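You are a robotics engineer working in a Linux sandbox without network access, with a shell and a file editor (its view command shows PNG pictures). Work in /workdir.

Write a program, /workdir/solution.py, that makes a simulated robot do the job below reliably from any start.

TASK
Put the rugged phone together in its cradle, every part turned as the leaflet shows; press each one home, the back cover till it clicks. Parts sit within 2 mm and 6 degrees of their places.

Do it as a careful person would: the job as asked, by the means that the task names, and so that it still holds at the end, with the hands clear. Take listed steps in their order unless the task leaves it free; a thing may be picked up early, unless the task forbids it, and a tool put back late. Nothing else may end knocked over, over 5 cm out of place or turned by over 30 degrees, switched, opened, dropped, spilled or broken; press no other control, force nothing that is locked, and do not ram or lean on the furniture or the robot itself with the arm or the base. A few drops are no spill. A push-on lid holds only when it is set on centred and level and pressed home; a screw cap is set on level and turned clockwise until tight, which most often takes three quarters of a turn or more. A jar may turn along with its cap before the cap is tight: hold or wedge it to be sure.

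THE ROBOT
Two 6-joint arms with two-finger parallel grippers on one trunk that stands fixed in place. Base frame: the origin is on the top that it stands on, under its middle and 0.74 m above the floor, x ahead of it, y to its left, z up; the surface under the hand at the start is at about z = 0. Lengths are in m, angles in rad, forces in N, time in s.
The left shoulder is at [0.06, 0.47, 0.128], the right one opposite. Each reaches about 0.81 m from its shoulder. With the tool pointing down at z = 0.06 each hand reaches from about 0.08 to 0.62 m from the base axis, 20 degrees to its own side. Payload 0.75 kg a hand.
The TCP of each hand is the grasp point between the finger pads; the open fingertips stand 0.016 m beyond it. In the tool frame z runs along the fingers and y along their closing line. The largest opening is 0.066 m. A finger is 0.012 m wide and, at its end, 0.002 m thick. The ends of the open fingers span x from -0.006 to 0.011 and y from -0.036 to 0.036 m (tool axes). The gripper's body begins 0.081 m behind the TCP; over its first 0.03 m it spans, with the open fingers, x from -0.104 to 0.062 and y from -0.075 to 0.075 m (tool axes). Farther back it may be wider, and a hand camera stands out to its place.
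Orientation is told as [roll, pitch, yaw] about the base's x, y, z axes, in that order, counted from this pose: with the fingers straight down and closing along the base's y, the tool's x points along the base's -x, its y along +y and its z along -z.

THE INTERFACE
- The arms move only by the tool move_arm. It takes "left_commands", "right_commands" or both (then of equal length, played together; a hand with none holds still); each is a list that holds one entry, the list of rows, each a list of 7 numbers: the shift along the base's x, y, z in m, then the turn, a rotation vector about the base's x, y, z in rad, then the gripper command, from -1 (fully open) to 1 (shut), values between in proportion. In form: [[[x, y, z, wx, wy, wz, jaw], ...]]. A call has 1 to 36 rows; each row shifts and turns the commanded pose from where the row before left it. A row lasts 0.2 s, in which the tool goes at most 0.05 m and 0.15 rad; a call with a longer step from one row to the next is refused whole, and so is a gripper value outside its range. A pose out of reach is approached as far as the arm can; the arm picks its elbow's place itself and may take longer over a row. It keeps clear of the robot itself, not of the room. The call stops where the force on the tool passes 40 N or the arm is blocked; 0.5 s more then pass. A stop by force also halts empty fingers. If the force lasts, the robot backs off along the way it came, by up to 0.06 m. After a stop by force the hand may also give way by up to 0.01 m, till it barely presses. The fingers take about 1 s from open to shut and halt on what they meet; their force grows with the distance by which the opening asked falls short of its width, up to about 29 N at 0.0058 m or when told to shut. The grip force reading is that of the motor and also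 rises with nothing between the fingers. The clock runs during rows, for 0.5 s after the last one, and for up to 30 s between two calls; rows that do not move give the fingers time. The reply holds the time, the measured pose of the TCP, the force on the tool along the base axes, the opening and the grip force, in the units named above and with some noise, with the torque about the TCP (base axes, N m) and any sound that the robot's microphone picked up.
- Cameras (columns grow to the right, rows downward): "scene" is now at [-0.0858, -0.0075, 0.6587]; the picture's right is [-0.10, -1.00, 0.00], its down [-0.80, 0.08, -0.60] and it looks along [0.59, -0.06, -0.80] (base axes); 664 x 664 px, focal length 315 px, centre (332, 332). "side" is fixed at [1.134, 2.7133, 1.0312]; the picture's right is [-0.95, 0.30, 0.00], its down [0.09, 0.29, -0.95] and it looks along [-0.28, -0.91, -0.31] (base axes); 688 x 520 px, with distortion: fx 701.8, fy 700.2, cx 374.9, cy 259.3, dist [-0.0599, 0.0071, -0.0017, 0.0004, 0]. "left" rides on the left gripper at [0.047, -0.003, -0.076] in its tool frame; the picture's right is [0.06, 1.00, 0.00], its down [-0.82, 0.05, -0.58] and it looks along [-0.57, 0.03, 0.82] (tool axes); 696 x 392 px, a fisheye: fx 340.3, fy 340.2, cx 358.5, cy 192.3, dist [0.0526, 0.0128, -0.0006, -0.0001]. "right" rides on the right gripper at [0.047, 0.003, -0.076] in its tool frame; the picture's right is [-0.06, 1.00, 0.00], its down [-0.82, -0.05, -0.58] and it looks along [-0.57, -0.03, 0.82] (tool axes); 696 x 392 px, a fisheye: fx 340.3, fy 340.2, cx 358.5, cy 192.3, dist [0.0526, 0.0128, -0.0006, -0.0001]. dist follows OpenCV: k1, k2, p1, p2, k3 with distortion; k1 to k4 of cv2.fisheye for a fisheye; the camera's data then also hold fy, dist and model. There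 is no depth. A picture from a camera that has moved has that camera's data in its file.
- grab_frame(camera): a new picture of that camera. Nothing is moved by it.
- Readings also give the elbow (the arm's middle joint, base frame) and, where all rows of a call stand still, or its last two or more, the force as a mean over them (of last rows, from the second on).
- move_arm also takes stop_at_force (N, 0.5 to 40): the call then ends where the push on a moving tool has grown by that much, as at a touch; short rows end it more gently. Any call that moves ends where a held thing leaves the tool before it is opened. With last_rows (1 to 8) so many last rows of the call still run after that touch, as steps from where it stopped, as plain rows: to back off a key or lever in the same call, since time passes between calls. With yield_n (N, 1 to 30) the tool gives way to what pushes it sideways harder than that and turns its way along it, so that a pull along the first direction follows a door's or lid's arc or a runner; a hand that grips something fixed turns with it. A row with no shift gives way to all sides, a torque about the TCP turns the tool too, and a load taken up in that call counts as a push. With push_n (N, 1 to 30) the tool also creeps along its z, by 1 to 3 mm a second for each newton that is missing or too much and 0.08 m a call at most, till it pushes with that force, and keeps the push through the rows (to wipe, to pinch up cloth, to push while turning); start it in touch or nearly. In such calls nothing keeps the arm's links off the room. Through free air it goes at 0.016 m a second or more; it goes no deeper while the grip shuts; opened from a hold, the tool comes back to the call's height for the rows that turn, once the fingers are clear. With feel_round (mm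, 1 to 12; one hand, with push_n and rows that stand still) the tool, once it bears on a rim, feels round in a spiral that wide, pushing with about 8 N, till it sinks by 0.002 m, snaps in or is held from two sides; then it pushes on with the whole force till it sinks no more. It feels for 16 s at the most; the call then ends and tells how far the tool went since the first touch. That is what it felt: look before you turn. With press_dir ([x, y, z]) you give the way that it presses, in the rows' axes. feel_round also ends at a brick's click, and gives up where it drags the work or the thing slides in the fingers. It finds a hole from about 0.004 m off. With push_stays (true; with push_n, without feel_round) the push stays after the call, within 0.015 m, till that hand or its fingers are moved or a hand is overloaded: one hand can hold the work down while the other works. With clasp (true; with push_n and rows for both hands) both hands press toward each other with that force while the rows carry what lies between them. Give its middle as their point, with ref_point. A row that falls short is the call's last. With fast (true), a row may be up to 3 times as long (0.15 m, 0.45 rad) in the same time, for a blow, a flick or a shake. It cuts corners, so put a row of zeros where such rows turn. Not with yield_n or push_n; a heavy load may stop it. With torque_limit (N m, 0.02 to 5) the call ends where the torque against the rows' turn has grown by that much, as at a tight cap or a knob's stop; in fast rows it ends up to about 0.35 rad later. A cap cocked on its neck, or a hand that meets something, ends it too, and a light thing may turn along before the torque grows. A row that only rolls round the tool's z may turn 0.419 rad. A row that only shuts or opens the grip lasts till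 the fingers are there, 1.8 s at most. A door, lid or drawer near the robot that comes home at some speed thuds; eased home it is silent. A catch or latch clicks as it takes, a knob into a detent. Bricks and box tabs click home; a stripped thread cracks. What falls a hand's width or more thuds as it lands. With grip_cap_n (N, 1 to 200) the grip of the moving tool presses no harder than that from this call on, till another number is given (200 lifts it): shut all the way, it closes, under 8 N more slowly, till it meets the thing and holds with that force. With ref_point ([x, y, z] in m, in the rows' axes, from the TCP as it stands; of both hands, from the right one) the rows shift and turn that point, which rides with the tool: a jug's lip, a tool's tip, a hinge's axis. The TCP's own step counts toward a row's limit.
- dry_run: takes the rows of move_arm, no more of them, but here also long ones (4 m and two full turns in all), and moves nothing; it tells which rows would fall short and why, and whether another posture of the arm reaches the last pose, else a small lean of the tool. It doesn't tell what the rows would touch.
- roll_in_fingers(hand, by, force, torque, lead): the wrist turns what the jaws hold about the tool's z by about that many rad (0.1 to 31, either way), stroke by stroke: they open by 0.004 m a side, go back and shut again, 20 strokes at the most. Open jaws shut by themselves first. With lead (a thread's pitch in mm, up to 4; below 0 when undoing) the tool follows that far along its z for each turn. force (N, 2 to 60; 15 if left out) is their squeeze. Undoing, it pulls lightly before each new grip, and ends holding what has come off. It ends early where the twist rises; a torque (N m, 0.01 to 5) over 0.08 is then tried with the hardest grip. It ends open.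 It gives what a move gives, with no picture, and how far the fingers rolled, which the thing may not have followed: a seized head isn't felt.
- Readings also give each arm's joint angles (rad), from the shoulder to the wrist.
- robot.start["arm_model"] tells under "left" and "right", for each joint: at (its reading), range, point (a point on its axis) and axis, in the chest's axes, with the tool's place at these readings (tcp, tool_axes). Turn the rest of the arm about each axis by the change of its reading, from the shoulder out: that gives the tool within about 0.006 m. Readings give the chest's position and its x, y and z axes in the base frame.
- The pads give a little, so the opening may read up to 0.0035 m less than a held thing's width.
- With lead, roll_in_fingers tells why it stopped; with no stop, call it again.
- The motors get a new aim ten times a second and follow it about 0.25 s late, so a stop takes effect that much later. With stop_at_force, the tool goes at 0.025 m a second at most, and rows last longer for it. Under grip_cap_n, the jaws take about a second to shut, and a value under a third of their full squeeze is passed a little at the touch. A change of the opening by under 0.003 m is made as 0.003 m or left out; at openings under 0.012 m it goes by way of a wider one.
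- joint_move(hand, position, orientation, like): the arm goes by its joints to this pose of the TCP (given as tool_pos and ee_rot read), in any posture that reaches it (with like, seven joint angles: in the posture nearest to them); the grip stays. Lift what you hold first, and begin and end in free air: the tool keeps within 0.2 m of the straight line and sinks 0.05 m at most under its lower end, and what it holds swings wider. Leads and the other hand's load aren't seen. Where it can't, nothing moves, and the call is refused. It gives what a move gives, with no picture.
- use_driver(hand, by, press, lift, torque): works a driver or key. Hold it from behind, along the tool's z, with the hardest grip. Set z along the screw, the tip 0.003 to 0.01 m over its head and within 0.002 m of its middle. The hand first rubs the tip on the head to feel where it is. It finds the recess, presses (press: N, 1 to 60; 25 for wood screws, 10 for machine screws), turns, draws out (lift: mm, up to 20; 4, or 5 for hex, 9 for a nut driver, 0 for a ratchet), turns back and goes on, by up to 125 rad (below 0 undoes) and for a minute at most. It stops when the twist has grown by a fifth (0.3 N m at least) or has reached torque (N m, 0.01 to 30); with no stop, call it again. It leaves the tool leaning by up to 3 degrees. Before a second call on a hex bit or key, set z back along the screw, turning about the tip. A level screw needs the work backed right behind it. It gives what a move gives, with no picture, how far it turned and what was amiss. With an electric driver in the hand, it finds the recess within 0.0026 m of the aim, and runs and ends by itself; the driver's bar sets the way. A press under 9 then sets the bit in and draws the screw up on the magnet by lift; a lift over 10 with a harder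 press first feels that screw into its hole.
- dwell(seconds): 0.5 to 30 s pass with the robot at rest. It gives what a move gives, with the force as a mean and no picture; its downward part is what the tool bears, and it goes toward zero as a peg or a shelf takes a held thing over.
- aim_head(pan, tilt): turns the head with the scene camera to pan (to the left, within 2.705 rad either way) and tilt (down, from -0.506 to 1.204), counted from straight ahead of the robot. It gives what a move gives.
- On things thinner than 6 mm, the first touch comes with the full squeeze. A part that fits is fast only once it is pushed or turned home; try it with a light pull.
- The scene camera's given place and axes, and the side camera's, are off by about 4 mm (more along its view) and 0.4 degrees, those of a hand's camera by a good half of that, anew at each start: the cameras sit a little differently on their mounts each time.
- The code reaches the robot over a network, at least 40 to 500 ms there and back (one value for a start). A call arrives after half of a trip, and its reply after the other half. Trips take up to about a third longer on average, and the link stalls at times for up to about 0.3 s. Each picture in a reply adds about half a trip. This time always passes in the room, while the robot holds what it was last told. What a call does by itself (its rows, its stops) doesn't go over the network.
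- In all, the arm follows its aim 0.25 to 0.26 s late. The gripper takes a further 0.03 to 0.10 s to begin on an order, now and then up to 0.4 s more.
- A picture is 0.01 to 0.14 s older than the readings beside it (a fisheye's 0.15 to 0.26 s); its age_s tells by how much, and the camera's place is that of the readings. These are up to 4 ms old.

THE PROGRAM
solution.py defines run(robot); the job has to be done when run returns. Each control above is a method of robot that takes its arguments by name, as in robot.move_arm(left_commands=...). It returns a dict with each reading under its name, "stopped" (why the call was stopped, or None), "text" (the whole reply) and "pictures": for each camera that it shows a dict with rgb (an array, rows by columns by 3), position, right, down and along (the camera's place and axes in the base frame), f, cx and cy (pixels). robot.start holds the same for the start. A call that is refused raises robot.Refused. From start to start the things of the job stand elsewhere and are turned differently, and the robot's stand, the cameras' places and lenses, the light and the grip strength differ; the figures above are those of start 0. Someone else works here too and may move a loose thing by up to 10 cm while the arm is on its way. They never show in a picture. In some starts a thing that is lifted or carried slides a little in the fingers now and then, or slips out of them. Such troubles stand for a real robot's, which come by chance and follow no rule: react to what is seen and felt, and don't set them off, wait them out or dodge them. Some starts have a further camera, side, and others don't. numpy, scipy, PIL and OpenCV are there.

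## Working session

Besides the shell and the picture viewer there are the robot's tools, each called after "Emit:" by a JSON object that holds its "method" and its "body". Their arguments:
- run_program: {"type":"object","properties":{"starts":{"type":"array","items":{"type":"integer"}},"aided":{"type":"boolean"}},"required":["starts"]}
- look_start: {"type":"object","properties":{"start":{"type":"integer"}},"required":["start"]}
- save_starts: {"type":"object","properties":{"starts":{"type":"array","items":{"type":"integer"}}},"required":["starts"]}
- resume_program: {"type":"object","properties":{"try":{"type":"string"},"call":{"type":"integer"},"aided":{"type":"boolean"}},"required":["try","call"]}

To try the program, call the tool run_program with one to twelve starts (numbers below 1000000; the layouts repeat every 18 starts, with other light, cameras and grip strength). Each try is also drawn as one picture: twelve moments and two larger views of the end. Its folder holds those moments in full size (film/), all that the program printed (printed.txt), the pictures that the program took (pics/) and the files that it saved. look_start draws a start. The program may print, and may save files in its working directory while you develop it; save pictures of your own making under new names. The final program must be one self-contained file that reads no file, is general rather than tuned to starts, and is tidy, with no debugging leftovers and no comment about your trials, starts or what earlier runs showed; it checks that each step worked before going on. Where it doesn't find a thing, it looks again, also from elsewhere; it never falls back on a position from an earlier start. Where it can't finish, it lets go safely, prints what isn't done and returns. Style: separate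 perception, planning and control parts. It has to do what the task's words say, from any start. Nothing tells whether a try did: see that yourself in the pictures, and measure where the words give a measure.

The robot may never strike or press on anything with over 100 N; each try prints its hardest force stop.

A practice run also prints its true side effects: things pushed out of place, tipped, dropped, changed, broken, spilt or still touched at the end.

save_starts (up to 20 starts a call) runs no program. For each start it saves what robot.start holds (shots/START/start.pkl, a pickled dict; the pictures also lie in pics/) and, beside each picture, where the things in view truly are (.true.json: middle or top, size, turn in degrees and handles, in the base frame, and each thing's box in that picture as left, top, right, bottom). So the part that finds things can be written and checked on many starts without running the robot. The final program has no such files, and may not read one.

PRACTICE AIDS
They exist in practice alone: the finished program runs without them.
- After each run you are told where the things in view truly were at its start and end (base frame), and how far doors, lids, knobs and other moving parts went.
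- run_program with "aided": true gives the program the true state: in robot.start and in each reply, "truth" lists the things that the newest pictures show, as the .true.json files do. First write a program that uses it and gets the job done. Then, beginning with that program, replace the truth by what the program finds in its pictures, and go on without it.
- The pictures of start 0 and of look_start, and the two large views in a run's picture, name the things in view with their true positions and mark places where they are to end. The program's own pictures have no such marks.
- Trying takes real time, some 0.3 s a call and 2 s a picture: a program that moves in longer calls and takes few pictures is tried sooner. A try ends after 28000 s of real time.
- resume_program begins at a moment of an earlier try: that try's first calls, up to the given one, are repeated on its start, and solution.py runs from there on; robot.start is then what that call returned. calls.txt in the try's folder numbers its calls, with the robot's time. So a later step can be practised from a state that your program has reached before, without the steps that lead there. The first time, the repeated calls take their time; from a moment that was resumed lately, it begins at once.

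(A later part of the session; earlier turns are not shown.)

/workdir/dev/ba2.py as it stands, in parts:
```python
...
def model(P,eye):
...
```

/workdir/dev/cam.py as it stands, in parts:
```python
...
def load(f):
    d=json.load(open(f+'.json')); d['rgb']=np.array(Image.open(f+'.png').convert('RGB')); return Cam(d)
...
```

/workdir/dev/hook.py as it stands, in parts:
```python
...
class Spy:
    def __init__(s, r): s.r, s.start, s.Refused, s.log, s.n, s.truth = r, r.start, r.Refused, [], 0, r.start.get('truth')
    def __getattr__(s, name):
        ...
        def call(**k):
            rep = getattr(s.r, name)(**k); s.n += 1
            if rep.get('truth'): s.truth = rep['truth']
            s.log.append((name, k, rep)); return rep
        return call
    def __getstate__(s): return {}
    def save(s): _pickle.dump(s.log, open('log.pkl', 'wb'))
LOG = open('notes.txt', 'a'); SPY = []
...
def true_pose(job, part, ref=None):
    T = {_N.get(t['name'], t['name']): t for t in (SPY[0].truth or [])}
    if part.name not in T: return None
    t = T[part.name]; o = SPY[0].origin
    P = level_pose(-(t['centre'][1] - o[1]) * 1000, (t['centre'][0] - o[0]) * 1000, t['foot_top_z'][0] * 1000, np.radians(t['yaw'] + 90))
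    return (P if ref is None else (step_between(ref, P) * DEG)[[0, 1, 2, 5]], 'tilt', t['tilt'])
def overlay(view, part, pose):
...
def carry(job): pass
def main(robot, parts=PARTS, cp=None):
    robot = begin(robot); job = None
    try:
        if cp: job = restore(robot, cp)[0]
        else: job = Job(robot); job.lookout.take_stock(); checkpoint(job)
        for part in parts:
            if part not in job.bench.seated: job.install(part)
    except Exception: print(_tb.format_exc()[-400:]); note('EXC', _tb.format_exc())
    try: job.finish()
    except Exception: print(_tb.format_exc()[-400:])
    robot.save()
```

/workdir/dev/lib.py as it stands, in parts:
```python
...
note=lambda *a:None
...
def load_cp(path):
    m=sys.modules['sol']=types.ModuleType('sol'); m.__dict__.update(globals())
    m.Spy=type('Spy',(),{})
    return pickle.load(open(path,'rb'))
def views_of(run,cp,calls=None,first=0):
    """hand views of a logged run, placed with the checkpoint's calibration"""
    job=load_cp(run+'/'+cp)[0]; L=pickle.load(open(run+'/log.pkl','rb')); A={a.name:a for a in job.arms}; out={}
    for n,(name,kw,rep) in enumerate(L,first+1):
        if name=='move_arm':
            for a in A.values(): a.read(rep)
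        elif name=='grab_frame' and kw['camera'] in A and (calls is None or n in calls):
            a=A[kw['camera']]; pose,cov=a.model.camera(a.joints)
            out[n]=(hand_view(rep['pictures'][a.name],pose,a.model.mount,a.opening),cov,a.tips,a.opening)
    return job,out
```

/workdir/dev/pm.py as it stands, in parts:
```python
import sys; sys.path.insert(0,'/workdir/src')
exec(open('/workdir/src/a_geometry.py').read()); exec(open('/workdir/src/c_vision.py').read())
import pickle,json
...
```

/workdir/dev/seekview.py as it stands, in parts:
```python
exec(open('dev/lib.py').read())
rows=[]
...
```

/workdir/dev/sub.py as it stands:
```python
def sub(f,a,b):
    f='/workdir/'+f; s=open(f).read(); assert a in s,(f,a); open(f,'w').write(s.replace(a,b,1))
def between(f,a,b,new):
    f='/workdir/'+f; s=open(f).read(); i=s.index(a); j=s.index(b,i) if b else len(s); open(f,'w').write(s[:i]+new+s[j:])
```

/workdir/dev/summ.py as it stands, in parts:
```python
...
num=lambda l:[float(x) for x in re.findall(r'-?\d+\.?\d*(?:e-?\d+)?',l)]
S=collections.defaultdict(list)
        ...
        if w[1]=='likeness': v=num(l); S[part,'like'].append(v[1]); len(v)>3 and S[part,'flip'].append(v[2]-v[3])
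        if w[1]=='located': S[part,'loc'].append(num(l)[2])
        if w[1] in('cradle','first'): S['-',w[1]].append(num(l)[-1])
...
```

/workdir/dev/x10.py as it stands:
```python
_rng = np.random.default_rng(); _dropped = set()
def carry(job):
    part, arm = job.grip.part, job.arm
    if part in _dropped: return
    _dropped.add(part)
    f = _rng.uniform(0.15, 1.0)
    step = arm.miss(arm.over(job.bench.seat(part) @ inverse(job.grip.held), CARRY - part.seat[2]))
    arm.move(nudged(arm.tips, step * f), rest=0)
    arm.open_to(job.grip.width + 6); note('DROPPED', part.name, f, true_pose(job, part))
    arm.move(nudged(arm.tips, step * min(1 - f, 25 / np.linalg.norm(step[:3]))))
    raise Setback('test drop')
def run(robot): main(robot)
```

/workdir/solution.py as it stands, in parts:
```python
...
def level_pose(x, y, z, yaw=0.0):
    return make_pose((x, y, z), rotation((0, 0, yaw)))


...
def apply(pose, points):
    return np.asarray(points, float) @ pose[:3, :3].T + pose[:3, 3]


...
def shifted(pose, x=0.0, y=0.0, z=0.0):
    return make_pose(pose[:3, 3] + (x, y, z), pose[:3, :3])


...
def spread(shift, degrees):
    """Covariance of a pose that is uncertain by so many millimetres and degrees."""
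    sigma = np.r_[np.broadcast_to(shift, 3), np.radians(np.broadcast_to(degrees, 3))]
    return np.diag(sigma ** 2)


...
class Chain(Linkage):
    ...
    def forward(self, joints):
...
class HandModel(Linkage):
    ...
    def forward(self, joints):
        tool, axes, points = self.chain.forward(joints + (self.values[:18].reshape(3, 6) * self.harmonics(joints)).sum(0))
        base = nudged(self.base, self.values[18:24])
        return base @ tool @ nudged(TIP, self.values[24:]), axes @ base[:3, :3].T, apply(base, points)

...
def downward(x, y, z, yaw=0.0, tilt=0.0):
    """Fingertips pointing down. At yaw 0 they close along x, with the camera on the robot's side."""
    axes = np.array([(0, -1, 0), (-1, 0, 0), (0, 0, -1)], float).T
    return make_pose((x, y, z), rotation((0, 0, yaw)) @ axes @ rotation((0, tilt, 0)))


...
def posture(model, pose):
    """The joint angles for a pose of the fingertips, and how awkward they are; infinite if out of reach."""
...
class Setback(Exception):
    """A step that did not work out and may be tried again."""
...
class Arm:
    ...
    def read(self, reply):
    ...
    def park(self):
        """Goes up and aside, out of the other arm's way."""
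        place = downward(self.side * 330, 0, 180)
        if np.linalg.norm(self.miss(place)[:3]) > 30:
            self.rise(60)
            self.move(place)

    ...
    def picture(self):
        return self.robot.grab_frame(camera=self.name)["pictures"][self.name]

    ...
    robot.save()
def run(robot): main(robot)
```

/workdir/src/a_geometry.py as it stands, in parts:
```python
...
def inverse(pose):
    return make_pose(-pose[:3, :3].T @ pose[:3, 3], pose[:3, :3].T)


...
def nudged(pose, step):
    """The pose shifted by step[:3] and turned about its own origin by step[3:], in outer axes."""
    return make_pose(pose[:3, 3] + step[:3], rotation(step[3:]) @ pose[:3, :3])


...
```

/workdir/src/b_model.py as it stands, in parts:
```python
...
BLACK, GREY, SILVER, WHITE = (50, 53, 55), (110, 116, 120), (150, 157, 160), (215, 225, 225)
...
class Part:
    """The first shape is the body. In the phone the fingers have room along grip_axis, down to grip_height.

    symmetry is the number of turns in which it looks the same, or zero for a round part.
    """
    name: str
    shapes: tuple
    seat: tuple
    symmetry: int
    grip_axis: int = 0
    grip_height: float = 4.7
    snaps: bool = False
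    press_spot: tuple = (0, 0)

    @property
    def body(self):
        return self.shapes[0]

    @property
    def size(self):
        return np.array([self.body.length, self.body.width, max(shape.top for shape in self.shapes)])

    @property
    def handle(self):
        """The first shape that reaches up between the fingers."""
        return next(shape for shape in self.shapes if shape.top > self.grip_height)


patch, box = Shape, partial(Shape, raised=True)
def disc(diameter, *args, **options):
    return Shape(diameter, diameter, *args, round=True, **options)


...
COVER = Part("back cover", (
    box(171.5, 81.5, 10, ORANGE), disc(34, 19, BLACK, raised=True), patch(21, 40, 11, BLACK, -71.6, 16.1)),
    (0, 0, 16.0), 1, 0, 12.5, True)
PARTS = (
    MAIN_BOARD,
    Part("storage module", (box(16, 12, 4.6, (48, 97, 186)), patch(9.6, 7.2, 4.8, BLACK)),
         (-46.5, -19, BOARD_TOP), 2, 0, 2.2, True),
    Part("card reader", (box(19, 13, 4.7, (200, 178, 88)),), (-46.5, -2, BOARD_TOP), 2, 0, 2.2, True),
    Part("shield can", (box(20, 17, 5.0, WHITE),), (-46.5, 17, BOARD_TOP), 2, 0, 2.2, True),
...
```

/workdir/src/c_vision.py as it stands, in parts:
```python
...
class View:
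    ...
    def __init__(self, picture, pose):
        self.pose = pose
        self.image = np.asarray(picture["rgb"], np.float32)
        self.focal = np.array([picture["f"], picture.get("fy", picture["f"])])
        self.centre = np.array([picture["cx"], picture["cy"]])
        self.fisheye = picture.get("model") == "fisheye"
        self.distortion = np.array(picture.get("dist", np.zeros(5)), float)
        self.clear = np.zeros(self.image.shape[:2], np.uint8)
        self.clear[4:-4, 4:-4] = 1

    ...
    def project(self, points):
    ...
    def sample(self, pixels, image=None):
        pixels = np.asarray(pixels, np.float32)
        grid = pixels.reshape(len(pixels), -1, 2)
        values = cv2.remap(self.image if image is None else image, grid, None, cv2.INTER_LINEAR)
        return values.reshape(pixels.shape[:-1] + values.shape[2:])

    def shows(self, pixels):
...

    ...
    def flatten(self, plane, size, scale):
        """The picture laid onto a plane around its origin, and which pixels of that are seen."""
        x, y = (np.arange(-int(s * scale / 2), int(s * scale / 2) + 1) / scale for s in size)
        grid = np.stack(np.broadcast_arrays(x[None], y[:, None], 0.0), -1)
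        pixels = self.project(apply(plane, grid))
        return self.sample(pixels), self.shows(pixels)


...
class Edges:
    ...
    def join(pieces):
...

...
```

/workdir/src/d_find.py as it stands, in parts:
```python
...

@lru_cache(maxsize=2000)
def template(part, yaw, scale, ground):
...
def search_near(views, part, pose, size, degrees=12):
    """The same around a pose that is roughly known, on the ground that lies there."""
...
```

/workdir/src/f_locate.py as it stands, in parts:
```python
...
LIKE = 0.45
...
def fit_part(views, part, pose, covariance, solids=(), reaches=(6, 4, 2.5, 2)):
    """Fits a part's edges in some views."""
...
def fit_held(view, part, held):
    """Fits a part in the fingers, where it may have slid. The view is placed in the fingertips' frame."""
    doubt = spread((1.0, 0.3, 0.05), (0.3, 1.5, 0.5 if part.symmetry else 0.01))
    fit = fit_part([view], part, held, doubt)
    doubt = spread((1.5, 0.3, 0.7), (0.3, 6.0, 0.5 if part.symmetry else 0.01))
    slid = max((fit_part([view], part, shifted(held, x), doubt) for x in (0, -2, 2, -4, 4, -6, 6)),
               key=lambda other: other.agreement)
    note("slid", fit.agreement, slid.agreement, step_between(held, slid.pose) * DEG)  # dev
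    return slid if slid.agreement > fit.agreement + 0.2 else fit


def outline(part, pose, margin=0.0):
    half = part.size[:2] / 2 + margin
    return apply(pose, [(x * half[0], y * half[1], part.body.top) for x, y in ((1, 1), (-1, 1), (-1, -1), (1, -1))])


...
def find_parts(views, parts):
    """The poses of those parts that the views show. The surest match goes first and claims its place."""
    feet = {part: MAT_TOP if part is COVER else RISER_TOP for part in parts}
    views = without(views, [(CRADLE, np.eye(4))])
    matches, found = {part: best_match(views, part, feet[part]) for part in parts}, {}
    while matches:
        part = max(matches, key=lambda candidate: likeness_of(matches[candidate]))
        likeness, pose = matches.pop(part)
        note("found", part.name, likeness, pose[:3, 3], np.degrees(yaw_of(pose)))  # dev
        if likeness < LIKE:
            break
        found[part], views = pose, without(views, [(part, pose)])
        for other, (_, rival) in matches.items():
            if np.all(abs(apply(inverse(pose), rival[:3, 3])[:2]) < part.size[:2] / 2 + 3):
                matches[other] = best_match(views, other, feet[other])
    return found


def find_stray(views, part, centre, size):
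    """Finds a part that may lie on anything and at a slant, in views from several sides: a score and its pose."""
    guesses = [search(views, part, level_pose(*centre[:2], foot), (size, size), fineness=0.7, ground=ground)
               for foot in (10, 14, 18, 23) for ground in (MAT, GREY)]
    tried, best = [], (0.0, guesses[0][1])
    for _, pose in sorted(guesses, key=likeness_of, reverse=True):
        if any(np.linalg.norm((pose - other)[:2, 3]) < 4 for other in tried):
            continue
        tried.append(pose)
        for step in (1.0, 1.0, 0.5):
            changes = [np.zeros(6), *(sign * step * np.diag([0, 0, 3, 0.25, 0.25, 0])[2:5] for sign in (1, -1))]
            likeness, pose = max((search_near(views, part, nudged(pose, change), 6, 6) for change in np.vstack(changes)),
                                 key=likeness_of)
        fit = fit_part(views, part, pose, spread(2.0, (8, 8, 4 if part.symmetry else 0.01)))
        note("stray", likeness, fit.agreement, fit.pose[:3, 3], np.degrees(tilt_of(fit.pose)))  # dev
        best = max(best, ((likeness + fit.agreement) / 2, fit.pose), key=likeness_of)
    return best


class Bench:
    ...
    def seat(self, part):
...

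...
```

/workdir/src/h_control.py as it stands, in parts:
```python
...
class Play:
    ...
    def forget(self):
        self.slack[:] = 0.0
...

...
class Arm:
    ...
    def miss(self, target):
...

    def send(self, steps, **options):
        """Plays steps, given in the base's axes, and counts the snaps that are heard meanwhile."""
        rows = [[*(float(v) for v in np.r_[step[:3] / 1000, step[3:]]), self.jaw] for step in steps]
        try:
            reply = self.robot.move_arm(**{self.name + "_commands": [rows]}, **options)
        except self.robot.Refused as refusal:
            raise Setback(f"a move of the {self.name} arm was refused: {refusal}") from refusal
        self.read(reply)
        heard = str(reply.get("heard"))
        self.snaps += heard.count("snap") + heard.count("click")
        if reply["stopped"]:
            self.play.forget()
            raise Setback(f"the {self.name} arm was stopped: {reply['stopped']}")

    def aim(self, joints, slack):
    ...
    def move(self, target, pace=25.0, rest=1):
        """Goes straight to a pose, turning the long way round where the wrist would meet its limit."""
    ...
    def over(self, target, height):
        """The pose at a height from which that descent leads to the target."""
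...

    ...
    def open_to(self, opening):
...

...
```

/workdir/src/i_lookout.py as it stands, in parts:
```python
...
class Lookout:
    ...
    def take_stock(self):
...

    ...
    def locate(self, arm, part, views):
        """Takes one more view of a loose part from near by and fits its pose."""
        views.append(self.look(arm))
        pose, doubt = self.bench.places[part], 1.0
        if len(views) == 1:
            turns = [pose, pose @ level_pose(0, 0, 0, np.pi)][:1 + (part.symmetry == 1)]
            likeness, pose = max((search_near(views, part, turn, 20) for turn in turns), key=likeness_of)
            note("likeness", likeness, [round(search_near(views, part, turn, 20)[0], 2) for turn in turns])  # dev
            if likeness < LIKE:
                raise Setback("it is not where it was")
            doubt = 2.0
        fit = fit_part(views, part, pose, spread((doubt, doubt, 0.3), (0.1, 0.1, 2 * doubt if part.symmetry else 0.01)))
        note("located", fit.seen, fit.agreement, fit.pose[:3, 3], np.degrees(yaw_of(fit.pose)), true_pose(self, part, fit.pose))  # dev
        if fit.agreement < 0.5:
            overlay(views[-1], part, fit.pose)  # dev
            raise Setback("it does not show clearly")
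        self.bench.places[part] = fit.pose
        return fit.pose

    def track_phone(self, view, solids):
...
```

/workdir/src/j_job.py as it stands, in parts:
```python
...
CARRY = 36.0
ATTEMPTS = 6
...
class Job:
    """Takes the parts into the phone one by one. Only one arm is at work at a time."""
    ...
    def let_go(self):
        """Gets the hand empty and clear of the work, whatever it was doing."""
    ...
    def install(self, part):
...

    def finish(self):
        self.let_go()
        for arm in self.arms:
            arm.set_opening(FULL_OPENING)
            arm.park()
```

```bash
cd /workdir && for s in 15 20 21; do echo == $s; ls -la --time-style=full-iso runs/023_start$s | grep -v -E "cp[0-9]|ov0|seek" ; ls -lt --time-style=full-iso runs/023_start$s | sed -n '2p;$p'; tail -4 runs/023_start$s/notes.txt | cut -c1-170; cat runs/023_start$s/printed.txt 2>/dev/null | tail -3; done; free -m; df -h /workdir | tail -1; du -sh runs
```

```text
== 15
total 6020
drwxr-xr-x  4 agent agent   4096 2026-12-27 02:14:03.291413448 +0000 .
drwxr-xr-x 43 agent agent   4096 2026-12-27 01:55:33.727366648 +0000 ..
drwxr-xr-x  2 agent agent  36864 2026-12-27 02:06:06.271393328 +0000 .link
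-rw-r--r--  1 agent agent  22946 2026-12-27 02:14:03.267413447 +0000 notes.txt
drwxr-xr-x  2 agent agent   4096 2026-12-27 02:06:03.947393230 +0000 pics
-rw-r--r--  1 agent agent      0 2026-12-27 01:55:20.042412145 +0000 printed.txt
-rw-r--r--  1 agent agent  80973 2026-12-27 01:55:19.750142346 +0000 solution.py
-rw-r--r-- 1 agent agent 161297 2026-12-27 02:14:03.315413449 +0000 ov0588.png
-rw-r--r-- 1 agent agent  80973 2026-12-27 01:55:19.750142346 +0000 solution.py
585 CHECKPOINT
588 look right seen 69 1.00 [ 0.35  0.08 -0.1  -0.03  0.02  0.01]
588 slid 0.89 0.89 [-0.25  0.03 -0.    0.02  0.39  0.03]
588 hold 70.6 0.89 [0.11 0.03 1.96] [-0.26  0.03 -0.    0.03  0.17  0.03] 40.8
== 20
total 7784
drwxr-xr-x  4 agent agent    4096 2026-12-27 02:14:03.303413448 +0000 .
drwxr-xr-x 43 agent agent    4096 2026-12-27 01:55:33.727366648 +0000 ..
drwxr-xr-x  2 agent agent   24576 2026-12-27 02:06:52.911395295 +0000 .link
-rw-r--r--  1 agent agent   18651 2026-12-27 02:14:03.271413447 +0000 notes.txt
drwxr-xr-x  2 agent agent    4096 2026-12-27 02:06:51.611395240 +0000 pics
-rw-r--r--  1 agent agent      55 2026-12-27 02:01:27.663381577 +0000 printed.txt
-rw-r--r--  1 agent agent   80973 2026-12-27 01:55:19.582048935 +0000 solution.py
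-rw-r--r-- 1 agent agent  133594 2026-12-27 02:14:03.327413449 +0000 ov0456.png
-rw-r--r-- 1 agent agent   80973 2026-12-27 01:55:19.582048935 +0000 solution.py
453 CHECKPOINT
456 look left seen 29 1.00 [ 0.   -0.3  -0.5  -0.06  0.09 -0.01]
456 slid 1.0 1.0 [-0.06 -0.01 -0.13 -0.01 -0.32  0.02]
456 hold 20.55 1.0 [-0.9  -0.01  4.4 ] [-0.1  -0.01 -0.   -0.   -0.1   0.02] 9.8
Setback with the shield can: it does not show clearly.
== 21
total 6436
drwxr-xr-x  4 agent agent    4096 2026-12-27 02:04:59.547390514 +0000 .
drwxr-xr-x 43 agent agent    4096 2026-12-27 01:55:33.727366648 +0000 ..
drwxr-xr-x  2 agent agent   20480 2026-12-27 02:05:24.899391583 +0000 .link
-rw-r--r--  1 agent agent   15915 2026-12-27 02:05:34.483391987 +0000 notes.txt
drwxr-xr-x  2 agent agent    4096 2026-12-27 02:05:24.865331408 +0000 pics
-rw-r--r--  1 agent agent      61 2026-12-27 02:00:59.691380397 +0000 printed.txt
-rw-r--r--  1 agent agent   80973 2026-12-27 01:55:19.305092487 +0000 solution.py
-rw-r--r-- 1 agent agent   15915 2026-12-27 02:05:34.483391987 +0000 notes.txt
-rw-r--r-- 1 agent agent   80973 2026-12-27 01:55:19.305092487 +0000 solution.py
416 HELDPRESS wide camera True [-0.03  0.07  0.33  0.03 -0.19 -0.23] [-3.91 -1.85  6.36]
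419 CHECKPOINT
419 pick main camera left [ 0.  0. -1.] (0, 0) 14
421 look left seen 55 1.00 [ 0.03 -0.09  0.13  0.01 -0.04  0.01]
Setback with the card reader: the fingers did not get to it.
               total        used        free      shared  buff/cache   available
Mem:            3984         367        3378          13         470        3617
Swap:              0           0           0
/dev/vda        252G  5.7G   76G   8% /
3.7G	runs
```

```bash
cd /workdir && python3 - <<'E'
exec(open('/workdir/dev/sub.py').read())
sub('src/d_find.py','@lru_cache(maxsize=2000)','@lru_cache(maxsize=96)')
sub('src/b_model.py','''disc(34, 19, BLACK, raised=True), patch(21, 40, 11, BLACK, -71.6, 16.1)),''','''patch(21, 40, 11, BLACK, -71.6, 16.1), disc(34, 19, BLACK, raised=True)),''')
sub('src/b_model.py','''    symmetry is the number of turns in which it looks the same, or zero for a round part.
''','''    symmetry is the number of turns in which it looks the same, or zero for a round part. Where it is
    one, the second shape is the mark that tells which way round the part lies.
''')
sub('src/c_vision.py','''        grid = np.stack(np.broadcast_arrays(x[None], y[:, None], 0.0), -1)
        pixels = self.project(apply(plane, grid))
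''','''        pixels = np.concatenate([self.project(apply(plane, np.stack(np.broadcast_arrays(x, band[:, None], 0.0), -1)))
                                 for band in np.array_split(y, 8)], dtype=np.float32)
''')
sub('src/c_vision.py','''        self.image = np.asarray(picture["rgb"], np.float32)
''','''        self.image = np.asarray(picture["rgb"], np.float32)
''')
sub('src/f_locate.py','fit.agreement + 0.2','fit.agreement + 0.12')
sub('src/f_locate.py','''def outline(part''','''def turned_round(views, part, pose):
    """Whether the views show a part's mark at the opposite end from where the pose has it."""
    if part.symmetry != 1:
        return False
    mark, steps = part.shapes[1], np.linspace(-0.35, 0.35, 6)
    points = np.array([(mark.x + u * mark.length, mark.y + v * mark.width, mark.top) for u, v in product(steps, steps)])
    contrast, votes = np.subtract(mark.colour, part.body.colour), []
    for view in views:
        here, there = (view.project(apply(pose, points * (side, side, 1))) for side in (1, -1))
        seen = view.shows(here) & view.shows(there)
        votes.extend((view.sample(here) - view.sample(there))[seen] @ contrast / (contrast @ contrast))
    note("mark", len(votes), np.mean(votes) if votes else 0.0)  # dev
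    return len(votes) > 10 and np.mean(votes) < -0.1


def outline(part''')
sub('src/f_locate.py','''        fit = fit_part(views, part, pose, spread(2.0, (8, 8, 4 if part.symmetry else 0.01)))
''','''        doubt = spread(2.0, (8, 8, 4 if part.symmetry else 0.01))
        fit = fit_part(views, part, pose, doubt)
        if turned_round(views, part, fit.pose):
            fit = fit_part(views, part, fit.pose @ level_pose(0, 0, 0, np.pi), doubt)
''')
between('src/i_lookout.py','            turns = [pose','            if likeness < LIKE:\n                raise Setback("it is not where','''            likeness, pose = search_near(views, part, pose, 20)
            note("likeness", likeness)  # dev
''')
sub('src/i_lookout.py','''            raise Setback("it does not show clearly")
''','''            raise Setback("it does not show clearly")
        if turned_round(views, part, fit.pose):
            raise Setback("it lies the other way round")
''')
between('src/j_job.py','    def finish',None,'''    def finish(self):
        """Leaves both hands empty and clear of the phone."""
        for _ in range(3):
            try:
                self.let_go()
                for arm in self.arms:
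                    arm.park()
                return
            except Setback as setback:
                print(f"Setback in clearing the hands: {setback}.")


''')
open('/workdir/src/z_run.py','w').write('''def run(robot):
    job, to_do = None, list(PARTS)
    try:
        job = Job(robot)
        job.lookout.take_stock()
        while to_do:
            job.install(to_do[0])
            to_do.pop(0)
        print("The phone is together: every part is home and the back cover has clicked.")
    except Setback as setback:
        print(f"Stopping because {setback}. Not put in: {', '.join(part.name for part in to_do)}.")
    if job is not None:
        job.finish()
''')
sub('dev/hook.py',"s.log.append((name, k, rep)); return rep","_pickle.dump((name, k, rep), s.log); return rep")
sub('dev/hook.py',"r.Refused, [], 0,","r.Refused, open('log.pkl', 'wb'), 0,")
sub('dev/hook.py',"_pickle.dump(s.log, open('log.pkl', 'wb'))","s.log.flush(); note('RSS', __import__('resource').getrusage(0).ru_maxrss // 1024, _time.process_time())")
sub('dev/lib.py',"L=pickle.load(open(run+'/log.pkl','rb')); A=","L=load_log(run); A=")
sub('dev/lib.py',"def views_of","""def load_log(run):
    f=open(run+'/log.pkl','rb'); L=[]
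    while True:
        try: x=pickle.load(f)
        except Exception: return L
        if isinstance(x,list): return x
        L.append(x)
def views_of""")
sub('dev/summ.py',"        if w[1]=='located'","        if w[1]=='mark': v=num(l); v[1]>10 and S[part,'mark'].append(v[2])\n        if w[1]=='RSS': S['-','rss'].append(num(l)[1]); S['-','cpu'].append(num(l)[2])\n        if w[1]=='located'")
E
cat > build.sh <<'E'
#!/bin/sh
cd /workdir; if [ -n "$1" ]; then cat src/[a-y]_*.py dev/hook.py "$@" > solution.py; else cat src/[a-z]_*.py | grep -v '# dev$' > solution.py; fi
python3 -m py_compile solution.py; rm -rf __pycache__
E
python3 dev/t8.py | head -3; cat > dev/an23.py <<'E'
exec(open('dev/lib.py').read())
job=load_cp('runs/023_start21/cp56.pkl')[0]
for part in (PARTS[2],PARTS[3],PARTS[12],PARTS[10]):
    pose=[v for k,v in job.bench.places.items() if k.name==part.name][0]
    for arm in job.arms:
      for ang in (0,90):
        o=[]
        for tilt in (0,8,13,19,26):
            b=9
            for turn,sg in product((0,np.pi),(1,-1)):
                j,cost=posture(arm.model,shifted(pose@level_pose(0,0,0,np.radians(ang))@downward(0,0,3,turn,sg*np.radians(tilt)),z=20)); _,_,p=arm.model.forward(j); s,e,wr=p[[1,2,4]]
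                if np.isfinite(cost): b=min(b,np.linalg.norm(wr-s)/(np.linalg.norm(e-s)+np.linalg.norm(wr-e)))
            o.append('%d:%.3f'%(tilt,b))
        print(part.name,arm.name,ang,'*'*(ang==90*part.grip_axis),' '.join(o))
E
python3 dev/an23.py; rm -rf runs/00[1-5]* runs/01[0-6]*/log.pkl; du -sh runs
```

```text
83.23828125
0.7701533436775208 197.6875 2.350056004
197.6875 CacheInfo(hits=4879, misses=1120, maxsize=96, currsize=96) 38.249145014999996 2
card reader left 0 * 0:9.000 8:0.966 13:0.954 19:0.939 26:0.924
card reader left 90  0:0.984 8:0.940 13:0.913 19:0.880 26:0.843
card reader right 0 * 0:9.000 8:0.973 13:0.951 19:0.924 26:0.893
card reader right 90  0:9.000 8:0.980 13:0.960 19:0.938 26:0.912
shield can left 0 * 0:0.951 8:0.911 13:0.885 19:0.855 26:0.821
shield can left 90  0:0.953 8:0.927 13:0.911 19:0.893 26:0.872
shield can right 0 * 0:9.000 8:9.000 13:9.000 19:9.000 26:9.000
shield can right 90  0:9.000 8:9.000 13:9.000 19:9.000 26:0.953
battery left 0  0:9.000 8:9.000 13:9.000 19:9.000 26:9.000
battery left 90 * 0:9.000 8:9.000 13:9.000 19:9.000 26:0.950
battery right 0  0:0.932 8:0.896 13:0.874 19:0.849 26:0.820
battery right 90 * 0:0.932 8:0.899 13:0.879 19:0.855 26:0.828
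coin motor left 0  0:9.000 8:9.000 13:9.000 19:9.000 26:9.000
coin motor left 90 * 0:9.000 8:9.000 13:9.000 19:9.000 26:9.000
coin motor right 0  0:0.841 8:0.806 13:0.785 19:0.759 26:0.731
coin motor right 90 * 0:0.841 8:0.808 13:0.787 19:0.763 26:0.736
3.5G	runs
```

```bash
cd /workdir && ./build.sh && grep -n -E "note\(|# dev|overlay|checkpoint|DEG|carry\(" solution.py; python3 -m pyflakes solution.py 2>/dev/null; wc solution.py; awk 'length>120' solution.py | wc -l; cp solution.py keep/final_v1.py; cp -r src keep/src_v1
```

```text
 1635  9023 75670 solution.py
11
```

Emit:
{"method": "run_program", "body": {"starts": [101,102,103,104,105,106,107,108]}}

```text
start 101: the program ran to its end; ended at 1302 s after 845 calls; force stops 0; side effects: none; picture: runs/024_start101/film.png
truly, at the start (base frame, m): phone main board middle [0.43, 0.185, 0.02], turned -82.0 degrees; earpiece middle [0.295, 0.245, 0.021], turned -15.0 degrees; earphone socket middle [0.27, -0.14, 0.021], turned -76.0 degrees; loudspeaker middle [0.34, -0.13, 0.021], turned -20.0 degrees; coin motor middle [0.43, -0.075, 0.021], turned -90.0 degrees; rugged battery middle [0.44, -0.005, 0.021], turned -85.0 degrees; shield can middle [0.455, 0.115, 0.02], turned -100.0 degrees; card reader middle [0.43, 0.065, 0.02], turned -78.0 degrees; storage module middle [0.45, 0.245, 0.02], turned -10.0 degrees; main camera middle [0.33, 0.17, 0.022], turned -75.0 degrees; wide camera middle [0.37, 0.235, 0.022], turned -102.0 degrees; front camera middle [0.265, 0.18, 0.021], turned -70.0 degrees; charging board middle [0.435, -0.135, 0.021], turned -100.0 degrees; back cover middle [0.336, -0.219, 0.02], turned 10.0 degrees; phone frame middle [0.31, 0.02, 0.014], turned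 -90.0 degrees; phone work board middle [0.355, 0.02, 0.009], turned -90.0 degrees
truly, at the end (base frame, m): phone main board middle [0.309, 0.065, 0.017], turned -90.0 degrees; earpiece middle [0.283, 0.092, 0.018], turned -90.0 degrees; loudspeaker middle [0.327, -0.034, 0.018], turned -90.0 degrees; card reader middle [0.307, 0.067, 0.021], turned -90.0 degrees; storage module middle [0.29, 0.066, 0.021], turned -89.0 degrees; main camera middle [0.335, 0.092, 0.019], turned -91.0 degrees; wide camera middle [0.316, 0.092, 0.019], turned -89.0 degrees; front camera middle [0.3, 0.092, 0.018], turned -90.0 degrees; charging board middle [0.321, -0.053, 0.018], turned -90.0 degrees; back cover middle [0.31, 0.02, 0.026], turned -89.0 degrees; yellow small plug middle [0.256, 0.401, 0.009], turned 90.0 degrees; blue flat plug middle [0.264, 0.439, 0.009], turned 90.0 degrees; yellow lead middle [0.397, 0.401, 0.007]; blue lead middle [0.407, 0.439, 0.007]; purple small plug middle [0.253, 0.477, 0.009], turned 90.0 degrees; purple lead middle [0.394, 0.477, 0.007]
Setback with the charging board: it does not lie in its pocket.
The phone is together: every part is home and the back cover has clicked.

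start 102: the program ran to its end; ended at 1187 s after 839 calls; force stops 0; side effects: none; picture: runs/024_start102/film.png
truly, at the start (base frame, m): phone main board middle [0.38, 0.185, 0.02], turned -82.0 degrees; earpiece middle [0.245, 0.245, 0.021], turned -15.0 degrees; earphone socket middle [0.22, -0.14, 0.021], turned -76.0 degrees; loudspeaker middle [0.29, -0.13, 0.021], turned -20.0 degrees; coin motor middle [0.38, -0.075, 0.021], turned -90.0 degrees; rugged battery middle [0.39, -0.005, 0.021], turned -85.0 degrees; shield can middle [0.405, 0.115, 0.02], turned -100.0 degrees; card reader middle [0.38, 0.065, 0.02], turned -78.0 degrees; storage module middle [0.4, 0.245, 0.02], turned -10.0 degrees; main camera middle [0.28, 0.17, 0.022], turned -75.0 degrees; wide camera middle [0.32, 0.235, 0.022], turned -102.0 degrees; front camera middle [0.215, 0.18, 0.021], turned -70.0 degrees; charging board middle [0.385, -0.135, 0.021], turned -100.0 degrees; back cover middle [0.236, -0.269, 0.02], turned -115.0 degrees; phone work board middle [0.305, 0.02, 0.009], turned -90.0 degrees; phone frame middle [0.26, 0.02, 0.014], turned -90.0 degrees
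truly, at the end (base frame, m): phone main board middle [0.26, 0.065, 0.017], turned -90.0 degrees; earpiece middle [0.234, 0.092, 0.018], turned -90.0 degrees; loudspeaker middle [0.276, -0.034, 0.018], turned -90.0 degrees; rugged battery middle [0.261, 0.013, 0.018], turned -90.0 degrees; card reader middle [0.258, 0.067, 0.021], turned -91.0 degrees; storage module middle [0.241, 0.067, 0.021], turned -92.0 degrees; main camera middle [0.285, 0.092, 0.019], turned -90.0 degrees; wide camera middle [0.266, 0.092, 0.019], turned -90.0 degrees; front camera middle [0.25, 0.092, 0.018], turned -90.0 degrees; charging board middle [0.27, -0.053, 0.018], turned -90.0 degrees; back cover middle [0.26, 0.02, 0.026], turned -90.0 degrees; yellow small plug middle [0.206, 0.401, 0.009], turned 90.0 degrees; blue flat plug middle [0.214, 0.439, 0.009], turned 90.0 degrees; yellow lead middle [0.347, 0.401, 0.007]; blue lead middle [0.357, 0.439, 0.007]; purple small plug middle [0.203, 0.477, 0.009], turned 90.0 degrees
The phone is together: every part is home and the back cover has clicked.

start 103: the program ran to its end; ended at 1846 s after 1015 calls; force stops 0; side effects: none; picture: runs/024_start103/film.png
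truly, at the start (base frame, m): phone main board middle [0.38, 0.185, 0.02], turned -82.0 degrees; earpiece middle [0.245, 0.245, 0.021], turned -15.0 degrees; earphone socket middle [0.22, -0.14, 0.021], turned -76.0 degrees; loudspeaker middle [0.29, -0.13, 0.021], turned -20.0 degrees; coin motor middle [0.38, -0.075, 0.021], turned -90.0 degrees; rugged battery middle [0.39, -0.005, 0.021], turned -85.0 degrees; shield can middle [0.405, 0.115, 0.02], turned -100.0 degrees; card reader middle [0.38, 0.065, 0.02], turned -78.0 degrees; storage module middle [0.4, 0.245, 0.02], turned -10.0 degrees; main camera middle [0.28, 0.17, 0.022], turned -75.0 degrees; wide camera middle [0.32, 0.235, 0.022], turned -102.0 degrees; front camera middle [0.215, 0.18, 0.021], turned -70.0 degrees; charging board middle [0.385, -0.135, 0.021], turned -100.0 degrees; back cover middle [0.195, -0.25, 0.02], turned 153.0 degrees; phone frame middle [0.26, 0.02, 0.014], turned -90.0 degrees; phone work board middle [0.305, 0.02, 0.009], turned -90.0 degrees
truly, at the end (base frame, m): phone main board middle [0.259, 0.064, 0.017], turned -90.0 degrees; earpiece middle [0.233, 0.091, 0.018], turned -90.0 degrees; loudspeaker middle [0.276, -0.035, 0.018], turned -90.0 degrees; rugged battery middle [0.26, 0.012, 0.018], turned -90.0 degrees; card reader middle [0.257, 0.066, 0.021], turned -90.0 degrees; storage module middle [0.24, 0.066, 0.021], turned -90.0 degrees; main camera middle [0.285, 0.092, 0.019], turned -89.0 degrees; wide camera middle [0.266, 0.092, 0.019], turned -90.0 degrees; front camera middle [0.25, 0.092, 0.018], turned -90.0 degrees; charging board middle [0.27, -0.054, 0.018], turned -90.0 degrees; back cover middle [0.26, 0.02, 0.026], turned -90.0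 degrees; yellow small plug middle [0.206, 0.401, 0.009], turned 90.0 degrees; blue flat plug middle [0.214, 0.439, 0.009], turned 90.0 degrees; yellow lead middle [0.347, 0.401, 0.007]; blue lead middle [0.357, 0.439, 0.007]; purple small plug middle [0.203, 0.477, 0.009], turned 90.0 degrees
Setback with the storage module: it did not snap in.
Setback with the storage module: it did not snap in.
The phone is together: every part is home and the back cover has clicked.

start 104: the program ran to its end; ended at 1537 s after 1070 calls; force stops 0; side effects: none; picture: runs/024_start104/film.png
truly, at the start (base frame, m): phone main board middle [0.38, 0.185, 0.02], turned -82.0 degrees; earpiece middle [0.245, 0.245, 0.021], turned -15.0 degrees; earphone socket middle [0.22, -0.14, 0.021], turned -76.0 degrees; loudspeaker middle [0.29, -0.13, 0.021], turned -20.0 degrees; coin motor middle [0.38, -0.075, 0.021], turned -90.0 degrees; rugged battery middle [0.39, -0.005, 0.021], turned -85.0 degrees; shield can middle [0.405, 0.115, 0.02], turned -100.0 degrees; card reader middle [0.38, 0.065, 0.02], turned -78.0 degrees; storage module middle [0.4, 0.245, 0.02], turned -10.0 degrees; main camera middle [0.28, 0.17, 0.022], turned -75.0 degrees; wide camera middle [0.32, 0.235, 0.022], turned -102.0 degrees; front camera middle [0.215, 0.18, 0.021], turned -70.0 degrees; charging board middle [0.385, -0.135, 0.021], turned -100.0 degrees; back cover middle [0.303, -0.284, 0.02], turned -8.0 degrees; phone work board middle [0.305, 0.02, 0.009], turned -90.0 degrees; phone frame middle [0.26, 0.02, 0.014], turned -90.0 degrees
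truly, at the end (base frame, m): phone main board middle [0.26, 0.065, 0.017], turned -90.0 degrees; earpiece middle [0.234, 0.092, 0.018], turned -90.0 degrees; earphone socket middle [0.236, -0.053, 0.018], turned -90.0 degrees; loudspeaker middle [0.275, -0.035, 0.018], turned -90.0 degrees; coin motor middle [0.243, -0.034, 0.018], turned -91.0 degrees; rugged battery middle [0.259, 0.013, 0.018], turned -90.0 degrees; shield can middle [0.277, 0.066, 0.021], turned -90.0 degrees; card reader middle [0.258, 0.066, 0.021], turned -90.0 degrees; storage module middle [0.241, 0.066, 0.021], turned -90.0 degrees; main camera middle [0.285, 0.092, 0.019], turned -90.0 degrees; wide camera middle [0.266, 0.092, 0.019], turned -90.0 degrees; front camera middle [0.25, 0.092, 0.018], turned -90.0 degrees; charging board middle [0.269, -0.054, 0.018], turned -90.0 degrees; back cover middle [0.26, 0.02, 0.026], turned -90.0 degrees; yellow small plug middle [0.206, 0.401, 0.009], turned 90.0 degrees; blue flat plug middle [0.213, 0.439, 0.009], turned 90.0 degrees
Setback with the main board: the left arm was stopped: stopped in row 8 (left hand): the held thing left the tool; the commanded pose is now the measured one.
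Setback with the card reader: it did not snap in.
The phone is together: every part is home and the back cover has clicked.

start 105: the program ran to its end; ended at 1172 s after 809 calls; force stops 0; side effects: none; picture: runs/024_start105/film.png
truly, at the start (base frame, m): phone main board middle [0.43, 0.185, 0.02], turned -82.0 degrees; earpiece middle [0.295, 0.245, 0.021], turned -15.0 degrees; earphone socket middle [0.27, -0.14, 0.021], turned -76.0 degrees; loudspeaker middle [0.34, -0.13, 0.021], turned -20.0 degrees; coin motor middle [0.43, -0.075, 0.021], turned -90.0 degrees; rugged battery middle [0.44, -0.005, 0.021], turned -85.0 degrees; shield can middle [0.455, 0.115, 0.02], turned -100.0 degrees; card reader middle [0.43, 0.065, 0.02], turned -78.0 degrees; storage module middle [0.45, 0.245, 0.02], turned -10.0 degrees; main camera middle [0.33, 0.17, 0.022], turned -75.0 degrees; wide camera middle [0.37, 0.235, 0.022], turned -102.0 degrees; front camera middle [0.265, 0.18, 0.021], turned -70.0 degrees; charging board middle [0.435, -0.135, 0.021], turned -100.0 degrees; back cover middle [0.269, -0.228, 0.02], turned 171.0 degrees; phone frame middle [0.31, 0.02, 0.014], turned -90.0 degrees; phone work board middle [0.355, 0.02, 0.009], turned -90.0 degrees
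truly, at the end (base frame, m): phone main board middle [0.31, 0.065, 0.017], turned -90.0 degrees; earpiece middle [0.284, 0.092, 0.018], turned -90.0 degrees; earphone socket middle [0.287, -0.053, 0.018], turned -90.0 degrees; loudspeaker middle [0.327, -0.034, 0.018], turned -90.0 degrees; coin motor middle [0.294, -0.034, 0.018], turned -90.0 degrees; rugged battery middle [0.31, 0.013, 0.018], turned -90.0 degrees; shield can middle [0.327, 0.067, 0.021], turned -90.0 degrees; card reader middle [0.308, 0.067, 0.021], turned -89.0 degrees; storage module middle [0.291, 0.067, 0.021], turned -90.0 degrees; main camera middle [0.335, 0.093, 0.019], turned -90.0 degrees; wide camera middle [0.316, 0.092, 0.019], turned -90.0 degrees; front camera middle [0.3, 0.092, 0.018], turned -90.0 degrees; charging board middle [0.321, -0.053, 0.018], turned -90.0 degrees; back cover middle [0.31, 0.02, 0.026], turned -89.0 degrees; yellow small plug middle [0.256, 0.401, 0.009], turned 90.0 degrees; blue flat plug middle [0.263, 0.439, 0.009], turned 90.0 degrees
The phone is together: every part is home and the back cover has clicked.

start 106: the program ran to its end; ended at 1439 s after 1000 calls; force stops 0; side effects: none; picture: runs/024_start106/film.png
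truly, at the start (base frame, m): phone main board middle [0.43, 0.185, 0.02], turned -82.0 degrees; earpiece middle [0.295, 0.245, 0.021], turned -15.0 degrees; earphone socket middle [0.27, -0.14, 0.021], turned -76.0 degrees; loudspeaker middle [0.34, -0.13, 0.021], turned -20.0 degrees; coin motor middle [0.43, -0.075, 0.021], turned -90.0 degrees; rugged battery middle [0.44, -0.005, 0.021], turned -85.0 degrees; shield can middle [0.455, 0.115, 0.02], turned -100.0 degrees; card reader middle [0.43, 0.065, 0.02], turned -78.0 degrees; storage module middle [0.45, 0.245, 0.02], turned -10.0 degrees; main camera middle [0.33, 0.17, 0.022], turned -75.0 degrees; wide camera middle [0.37, 0.235, 0.022], turned -102.0 degrees; front camera middle [0.265, 0.18, 0.021], turned -70.0 degrees; charging board middle [0.435, -0.135, 0.021], turned -100.0 degrees; back cover middle [0.37, -0.235, 0.02], turned 0.0 degrees; phone work board middle [0.355, 0.02, 0.009], turned -90.0 degrees; phone frame middle [0.31, 0.02, 0.014], turned -90.0 degrees
truly, at the end (base frame, m): phone main board middle [0.309, 0.065, 0.017], turned -90.0 degrees; earpiece middle [0.283, 0.092, 0.018], turned -90.0 degrees; loudspeaker middle [0.326, -0.034, 0.018], turned -90.0 degrees; card reader middle [0.307, 0.067, 0.021], turned -90.0 degrees; storage module middle [0.29, 0.067, 0.021], turned -89.0 degrees; main camera middle [0.335, 0.093, 0.019], turned -90.0 degrees; wide camera middle [0.316, 0.092, 0.019], turned -89.0 degrees; front camera middle [0.3, 0.092, 0.018], turned -90.0 degrees; charging board middle [0.32, -0.053, 0.018], turned -90.0 degrees; back cover middle [0.31, 0.02, 0.026], turned -90.0 degrees; yellow small plug middle [0.256, 0.401, 0.009], turned 90.0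 degrees; blue flat plug middle [0.264, 0.439, 0.009], turned 90.0 degrees; yellow lead middle [0.397, 0.401, 0.007]; blue lead middle [0.407, 0.439, 0.007]; purple small plug middle [0.253, 0.477, 0.009], turned 90.0 degrees; purple lead middle [0.394, 0.477, 0.007]
The phone is together: every part is home and the back cover has clicked.

start 107: the program ran to its end; ended at 1471 s after 955 calls; force stops 0; side effects: none; picture: runs/024_start107/film.png
truly, at the start (base frame, m): phone main board middle [0.38, 0.185, 0.02], turned -82.0 degrees; earpiece middle [0.245, 0.245, 0.021], turned -15.0 degrees; earphone socket middle [0.22, -0.14, 0.021], turned -76.0 degrees; loudspeaker middle [0.29, -0.13, 0.021], turned -20.0 degrees; coin motor middle [0.38, -0.075, 0.021], turned -90.0 degrees; rugged battery middle [0.39, -0.005, 0.021], turned -85.0 degrees; shield can middle [0.405, 0.115, 0.02], turned -100.0 degrees; card reader middle [0.38, 0.065, 0.02], turned -78.0 degrees; storage module middle [0.4, 0.245, 0.02], turned -10.0 degrees; main camera middle [0.28, 0.17, 0.022], turned -75.0 degrees; wide camera middle [0.32, 0.235, 0.022], turned -102.0 degrees; front camera middle [0.215, 0.18, 0.021], turned -70.0 degrees; charging board middle [0.385, -0.135, 0.021], turned -100.0 degrees; back cover middle [0.235, -0.213, 0.02], turned -174.0 degrees; phone work board middle [0.305, 0.02, 0.009], turned -90.0 degrees; phone frame middle [0.26, 0.02, 0.014], turned -90.0 degrees
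truly, at the end (base frame, m): phone main board middle [0.26, 0.065, 0.017], turned -90.0 degrees; earpiece middle [0.234, 0.092, 0.018], turned -90.0 degrees; earphone socket middle [0.237, -0.053, 0.018], turned -90.0 degrees; loudspeaker middle [0.276, -0.035, 0.018], turned -90.0 degrees; coin motor middle [0.244, -0.034, 0.018], turned -90.0 degrees; rugged battery middle [0.26, 0.013, 0.018], turned -90.0 degrees; shield can middle [0.277, 0.066, 0.021], turned -90.0 degrees; card reader middle [0.258, 0.066, 0.021], turned -90.0 degrees; storage module middle [0.241, 0.066, 0.021], turned -90.0 degrees; main camera middle [0.285, 0.092, 0.019], turned -91.0 degrees; wide camera middle [0.266, 0.092, 0.019], turned -90.0 degrees; front camera middle [0.25, 0.092, 0.018], turned -90.0 degrees; charging board middle [0.27, -0.053, 0.018], turned -90.0 degrees; back cover middle [0.26, 0.02, 0.026], turned -90.0 degrees; yellow small plug middle [0.206, 0.401, 0.009], turned 90.0 degrees; blue flat plug middle [0.213, 0.439, 0.009], turned 90.0 degrees
Setback with the wide camera: the left arm was stopped: stopped in row 11 (left hand): the held thing left the tool; the commanded pose is now the measured one.
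The phone is together: every part is home and the back cover has clicked.

start 108: the program ran to its end; ended at 1339 s after 890 calls; force stops 0; side effects: none; picture: runs/024_start108/film.png
truly, at the start (base frame, m): phone main board middle [0.43, 0.185, 0.02], turned -82.0 degrees; earpiece middle [0.295, 0.245, 0.021], turned -15.0 degrees; earphone socket middle [0.27, -0.14, 0.021], turned -76.0 degrees; loudspeaker middle [0.34, -0.13, 0.021], turned -20.0 degrees; coin motor middle [0.43, -0.075, 0.021], turned -90.0 degrees; rugged battery middle [0.44, -0.005, 0.021], turned -85.0 degrees; shield can middle [0.455, 0.115, 0.02], turned -100.0 degrees; card reader middle [0.43, 0.065, 0.02], turned -78.0 degrees; storage module middle [0.45, 0.245, 0.02], turned -10.0 degrees; main camera middle [0.33, 0.17, 0.022], turned -75.0 degrees; wide camera middle [0.37, 0.235, 0.022], turned -102.0 degrees; front camera middle [0.265, 0.18, 0.021], turned -70.0 degrees; charging board middle [0.435, -0.135, 0.021], turned -100.0 degrees; back cover middle [0.332, -0.258, 0.02], turned -179.0 degrees; phone frame middle [0.31, 0.02, 0.014], turned -90.0 degrees; phone work board middle [0.355, 0.02, 0.009], turned -90.0 degrees
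truly, at the end (base frame, m): phone main board middle [0.31, 0.065, 0.017], turned -90.0 degrees; earpiece middle [0.284, 0.092, 0.018], turned -90.0 degrees; loudspeaker middle [0.326, -0.035, 0.018], turned -90.0 degrees; rugged battery middle [0.31, 0.012, 0.018], turned -90.0 degrees; card reader middle [0.308, 0.066, 0.021], turned -90.0 degrees; storage module middle [0.291, 0.066, 0.021], turned -89.0 degrees; main camera middle [0.335, 0.091, 0.019], turned -90.0 degrees; wide camera middle [0.316, 0.091, 0.019], turned -90.0 degrees; front camera middle [0.3, 0.091, 0.018], turned -91.0 degrees; charging board middle [0.32, -0.054, 0.018], turned -91.0 degrees; back cover middle [0.31, 0.019, 0.026], turned -90.0 degrees; yellow small plug middle [0.256, 0.401, 0.009], turned 90.0 degrees; blue flat plug middle [0.264, 0.439, 0.009], turned 90.0 degrees; yellow lead middle [0.397, 0.401, 0.007]; blue lead middle [0.407, 0.439, 0.007]; purple small plug middle [0.253, 0.477, 0.009], turned 90.0 degrees
Setback with the card reader: the left arm was stopped: stopped in row 2 (left hand): it sank and bears again, or is held from two sides; the commanded pose is now the measured one.
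The phone is together: every part is home and the back cover has clicked.
```

```bash
cd /workdir && python3 - <<'E'
exec(open('/workdir/dev/sub.py').read())
sub('src/h_control.py','''        if reply["stopped"]:
            self.play.forget()
            raise Setback''','''        if reply["stopped"]:
            self.play.forget()
        if reply["stopped"] and "feel_round" not in options:
            raise Setback''')
sub('dev/hook.py',"            if part not in job.bench.seated: job.install(part)\n","""            if part in job.bench.seated: continue
            try: job.install(part)
            except Setback:
                note('EXC failed', part.name, true_pose(job, part))
                if not skip: raise
                job.let_go(); job.bench.places.pop(part, None)
""")
sub('dev/hook.py',"cp=None):","cp=None, skip=False):")
sub('dev/hook.py',"    return (P if ref is None","    if ref == 'brief' if isinstance(ref, str) else False: return P[:3, 3], 'tilt', t['tilt']\n    return (P if ref is None")
open('/workdir/dev/x10.py','w').write('''_rng = np.random.default_rng(); _dropped = set(); ATTEMPTS = 4
def print(*a): pass
def carry(job):
    part, arm = job.grip.part, job.arm
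    if part in _dropped: return
    _dropped.add(part)
    f = _rng.uniform(0.3, 1.0)
    step = arm.miss(arm.over(job.bench.seat(part) @ inverse(job.grip.held), CARRY - part.seat[2]))
    arm.move(nudged(arm.tips, step * f), rest=0)
    arm.open_to(job.grip.width + 6)
    arm.move(nudged(arm.tips, step * min(1 - f, 25 / np.linalg.norm(step[:3]))), rest=3)
    note('DROPPED', part.name, f, true_pose(job, part, 'brief'))
    raise Setback('test drop')
def run(robot): main(robot, skip=True)
''')
E
./build.sh dev/x10.py
```

```text
(no output)
```

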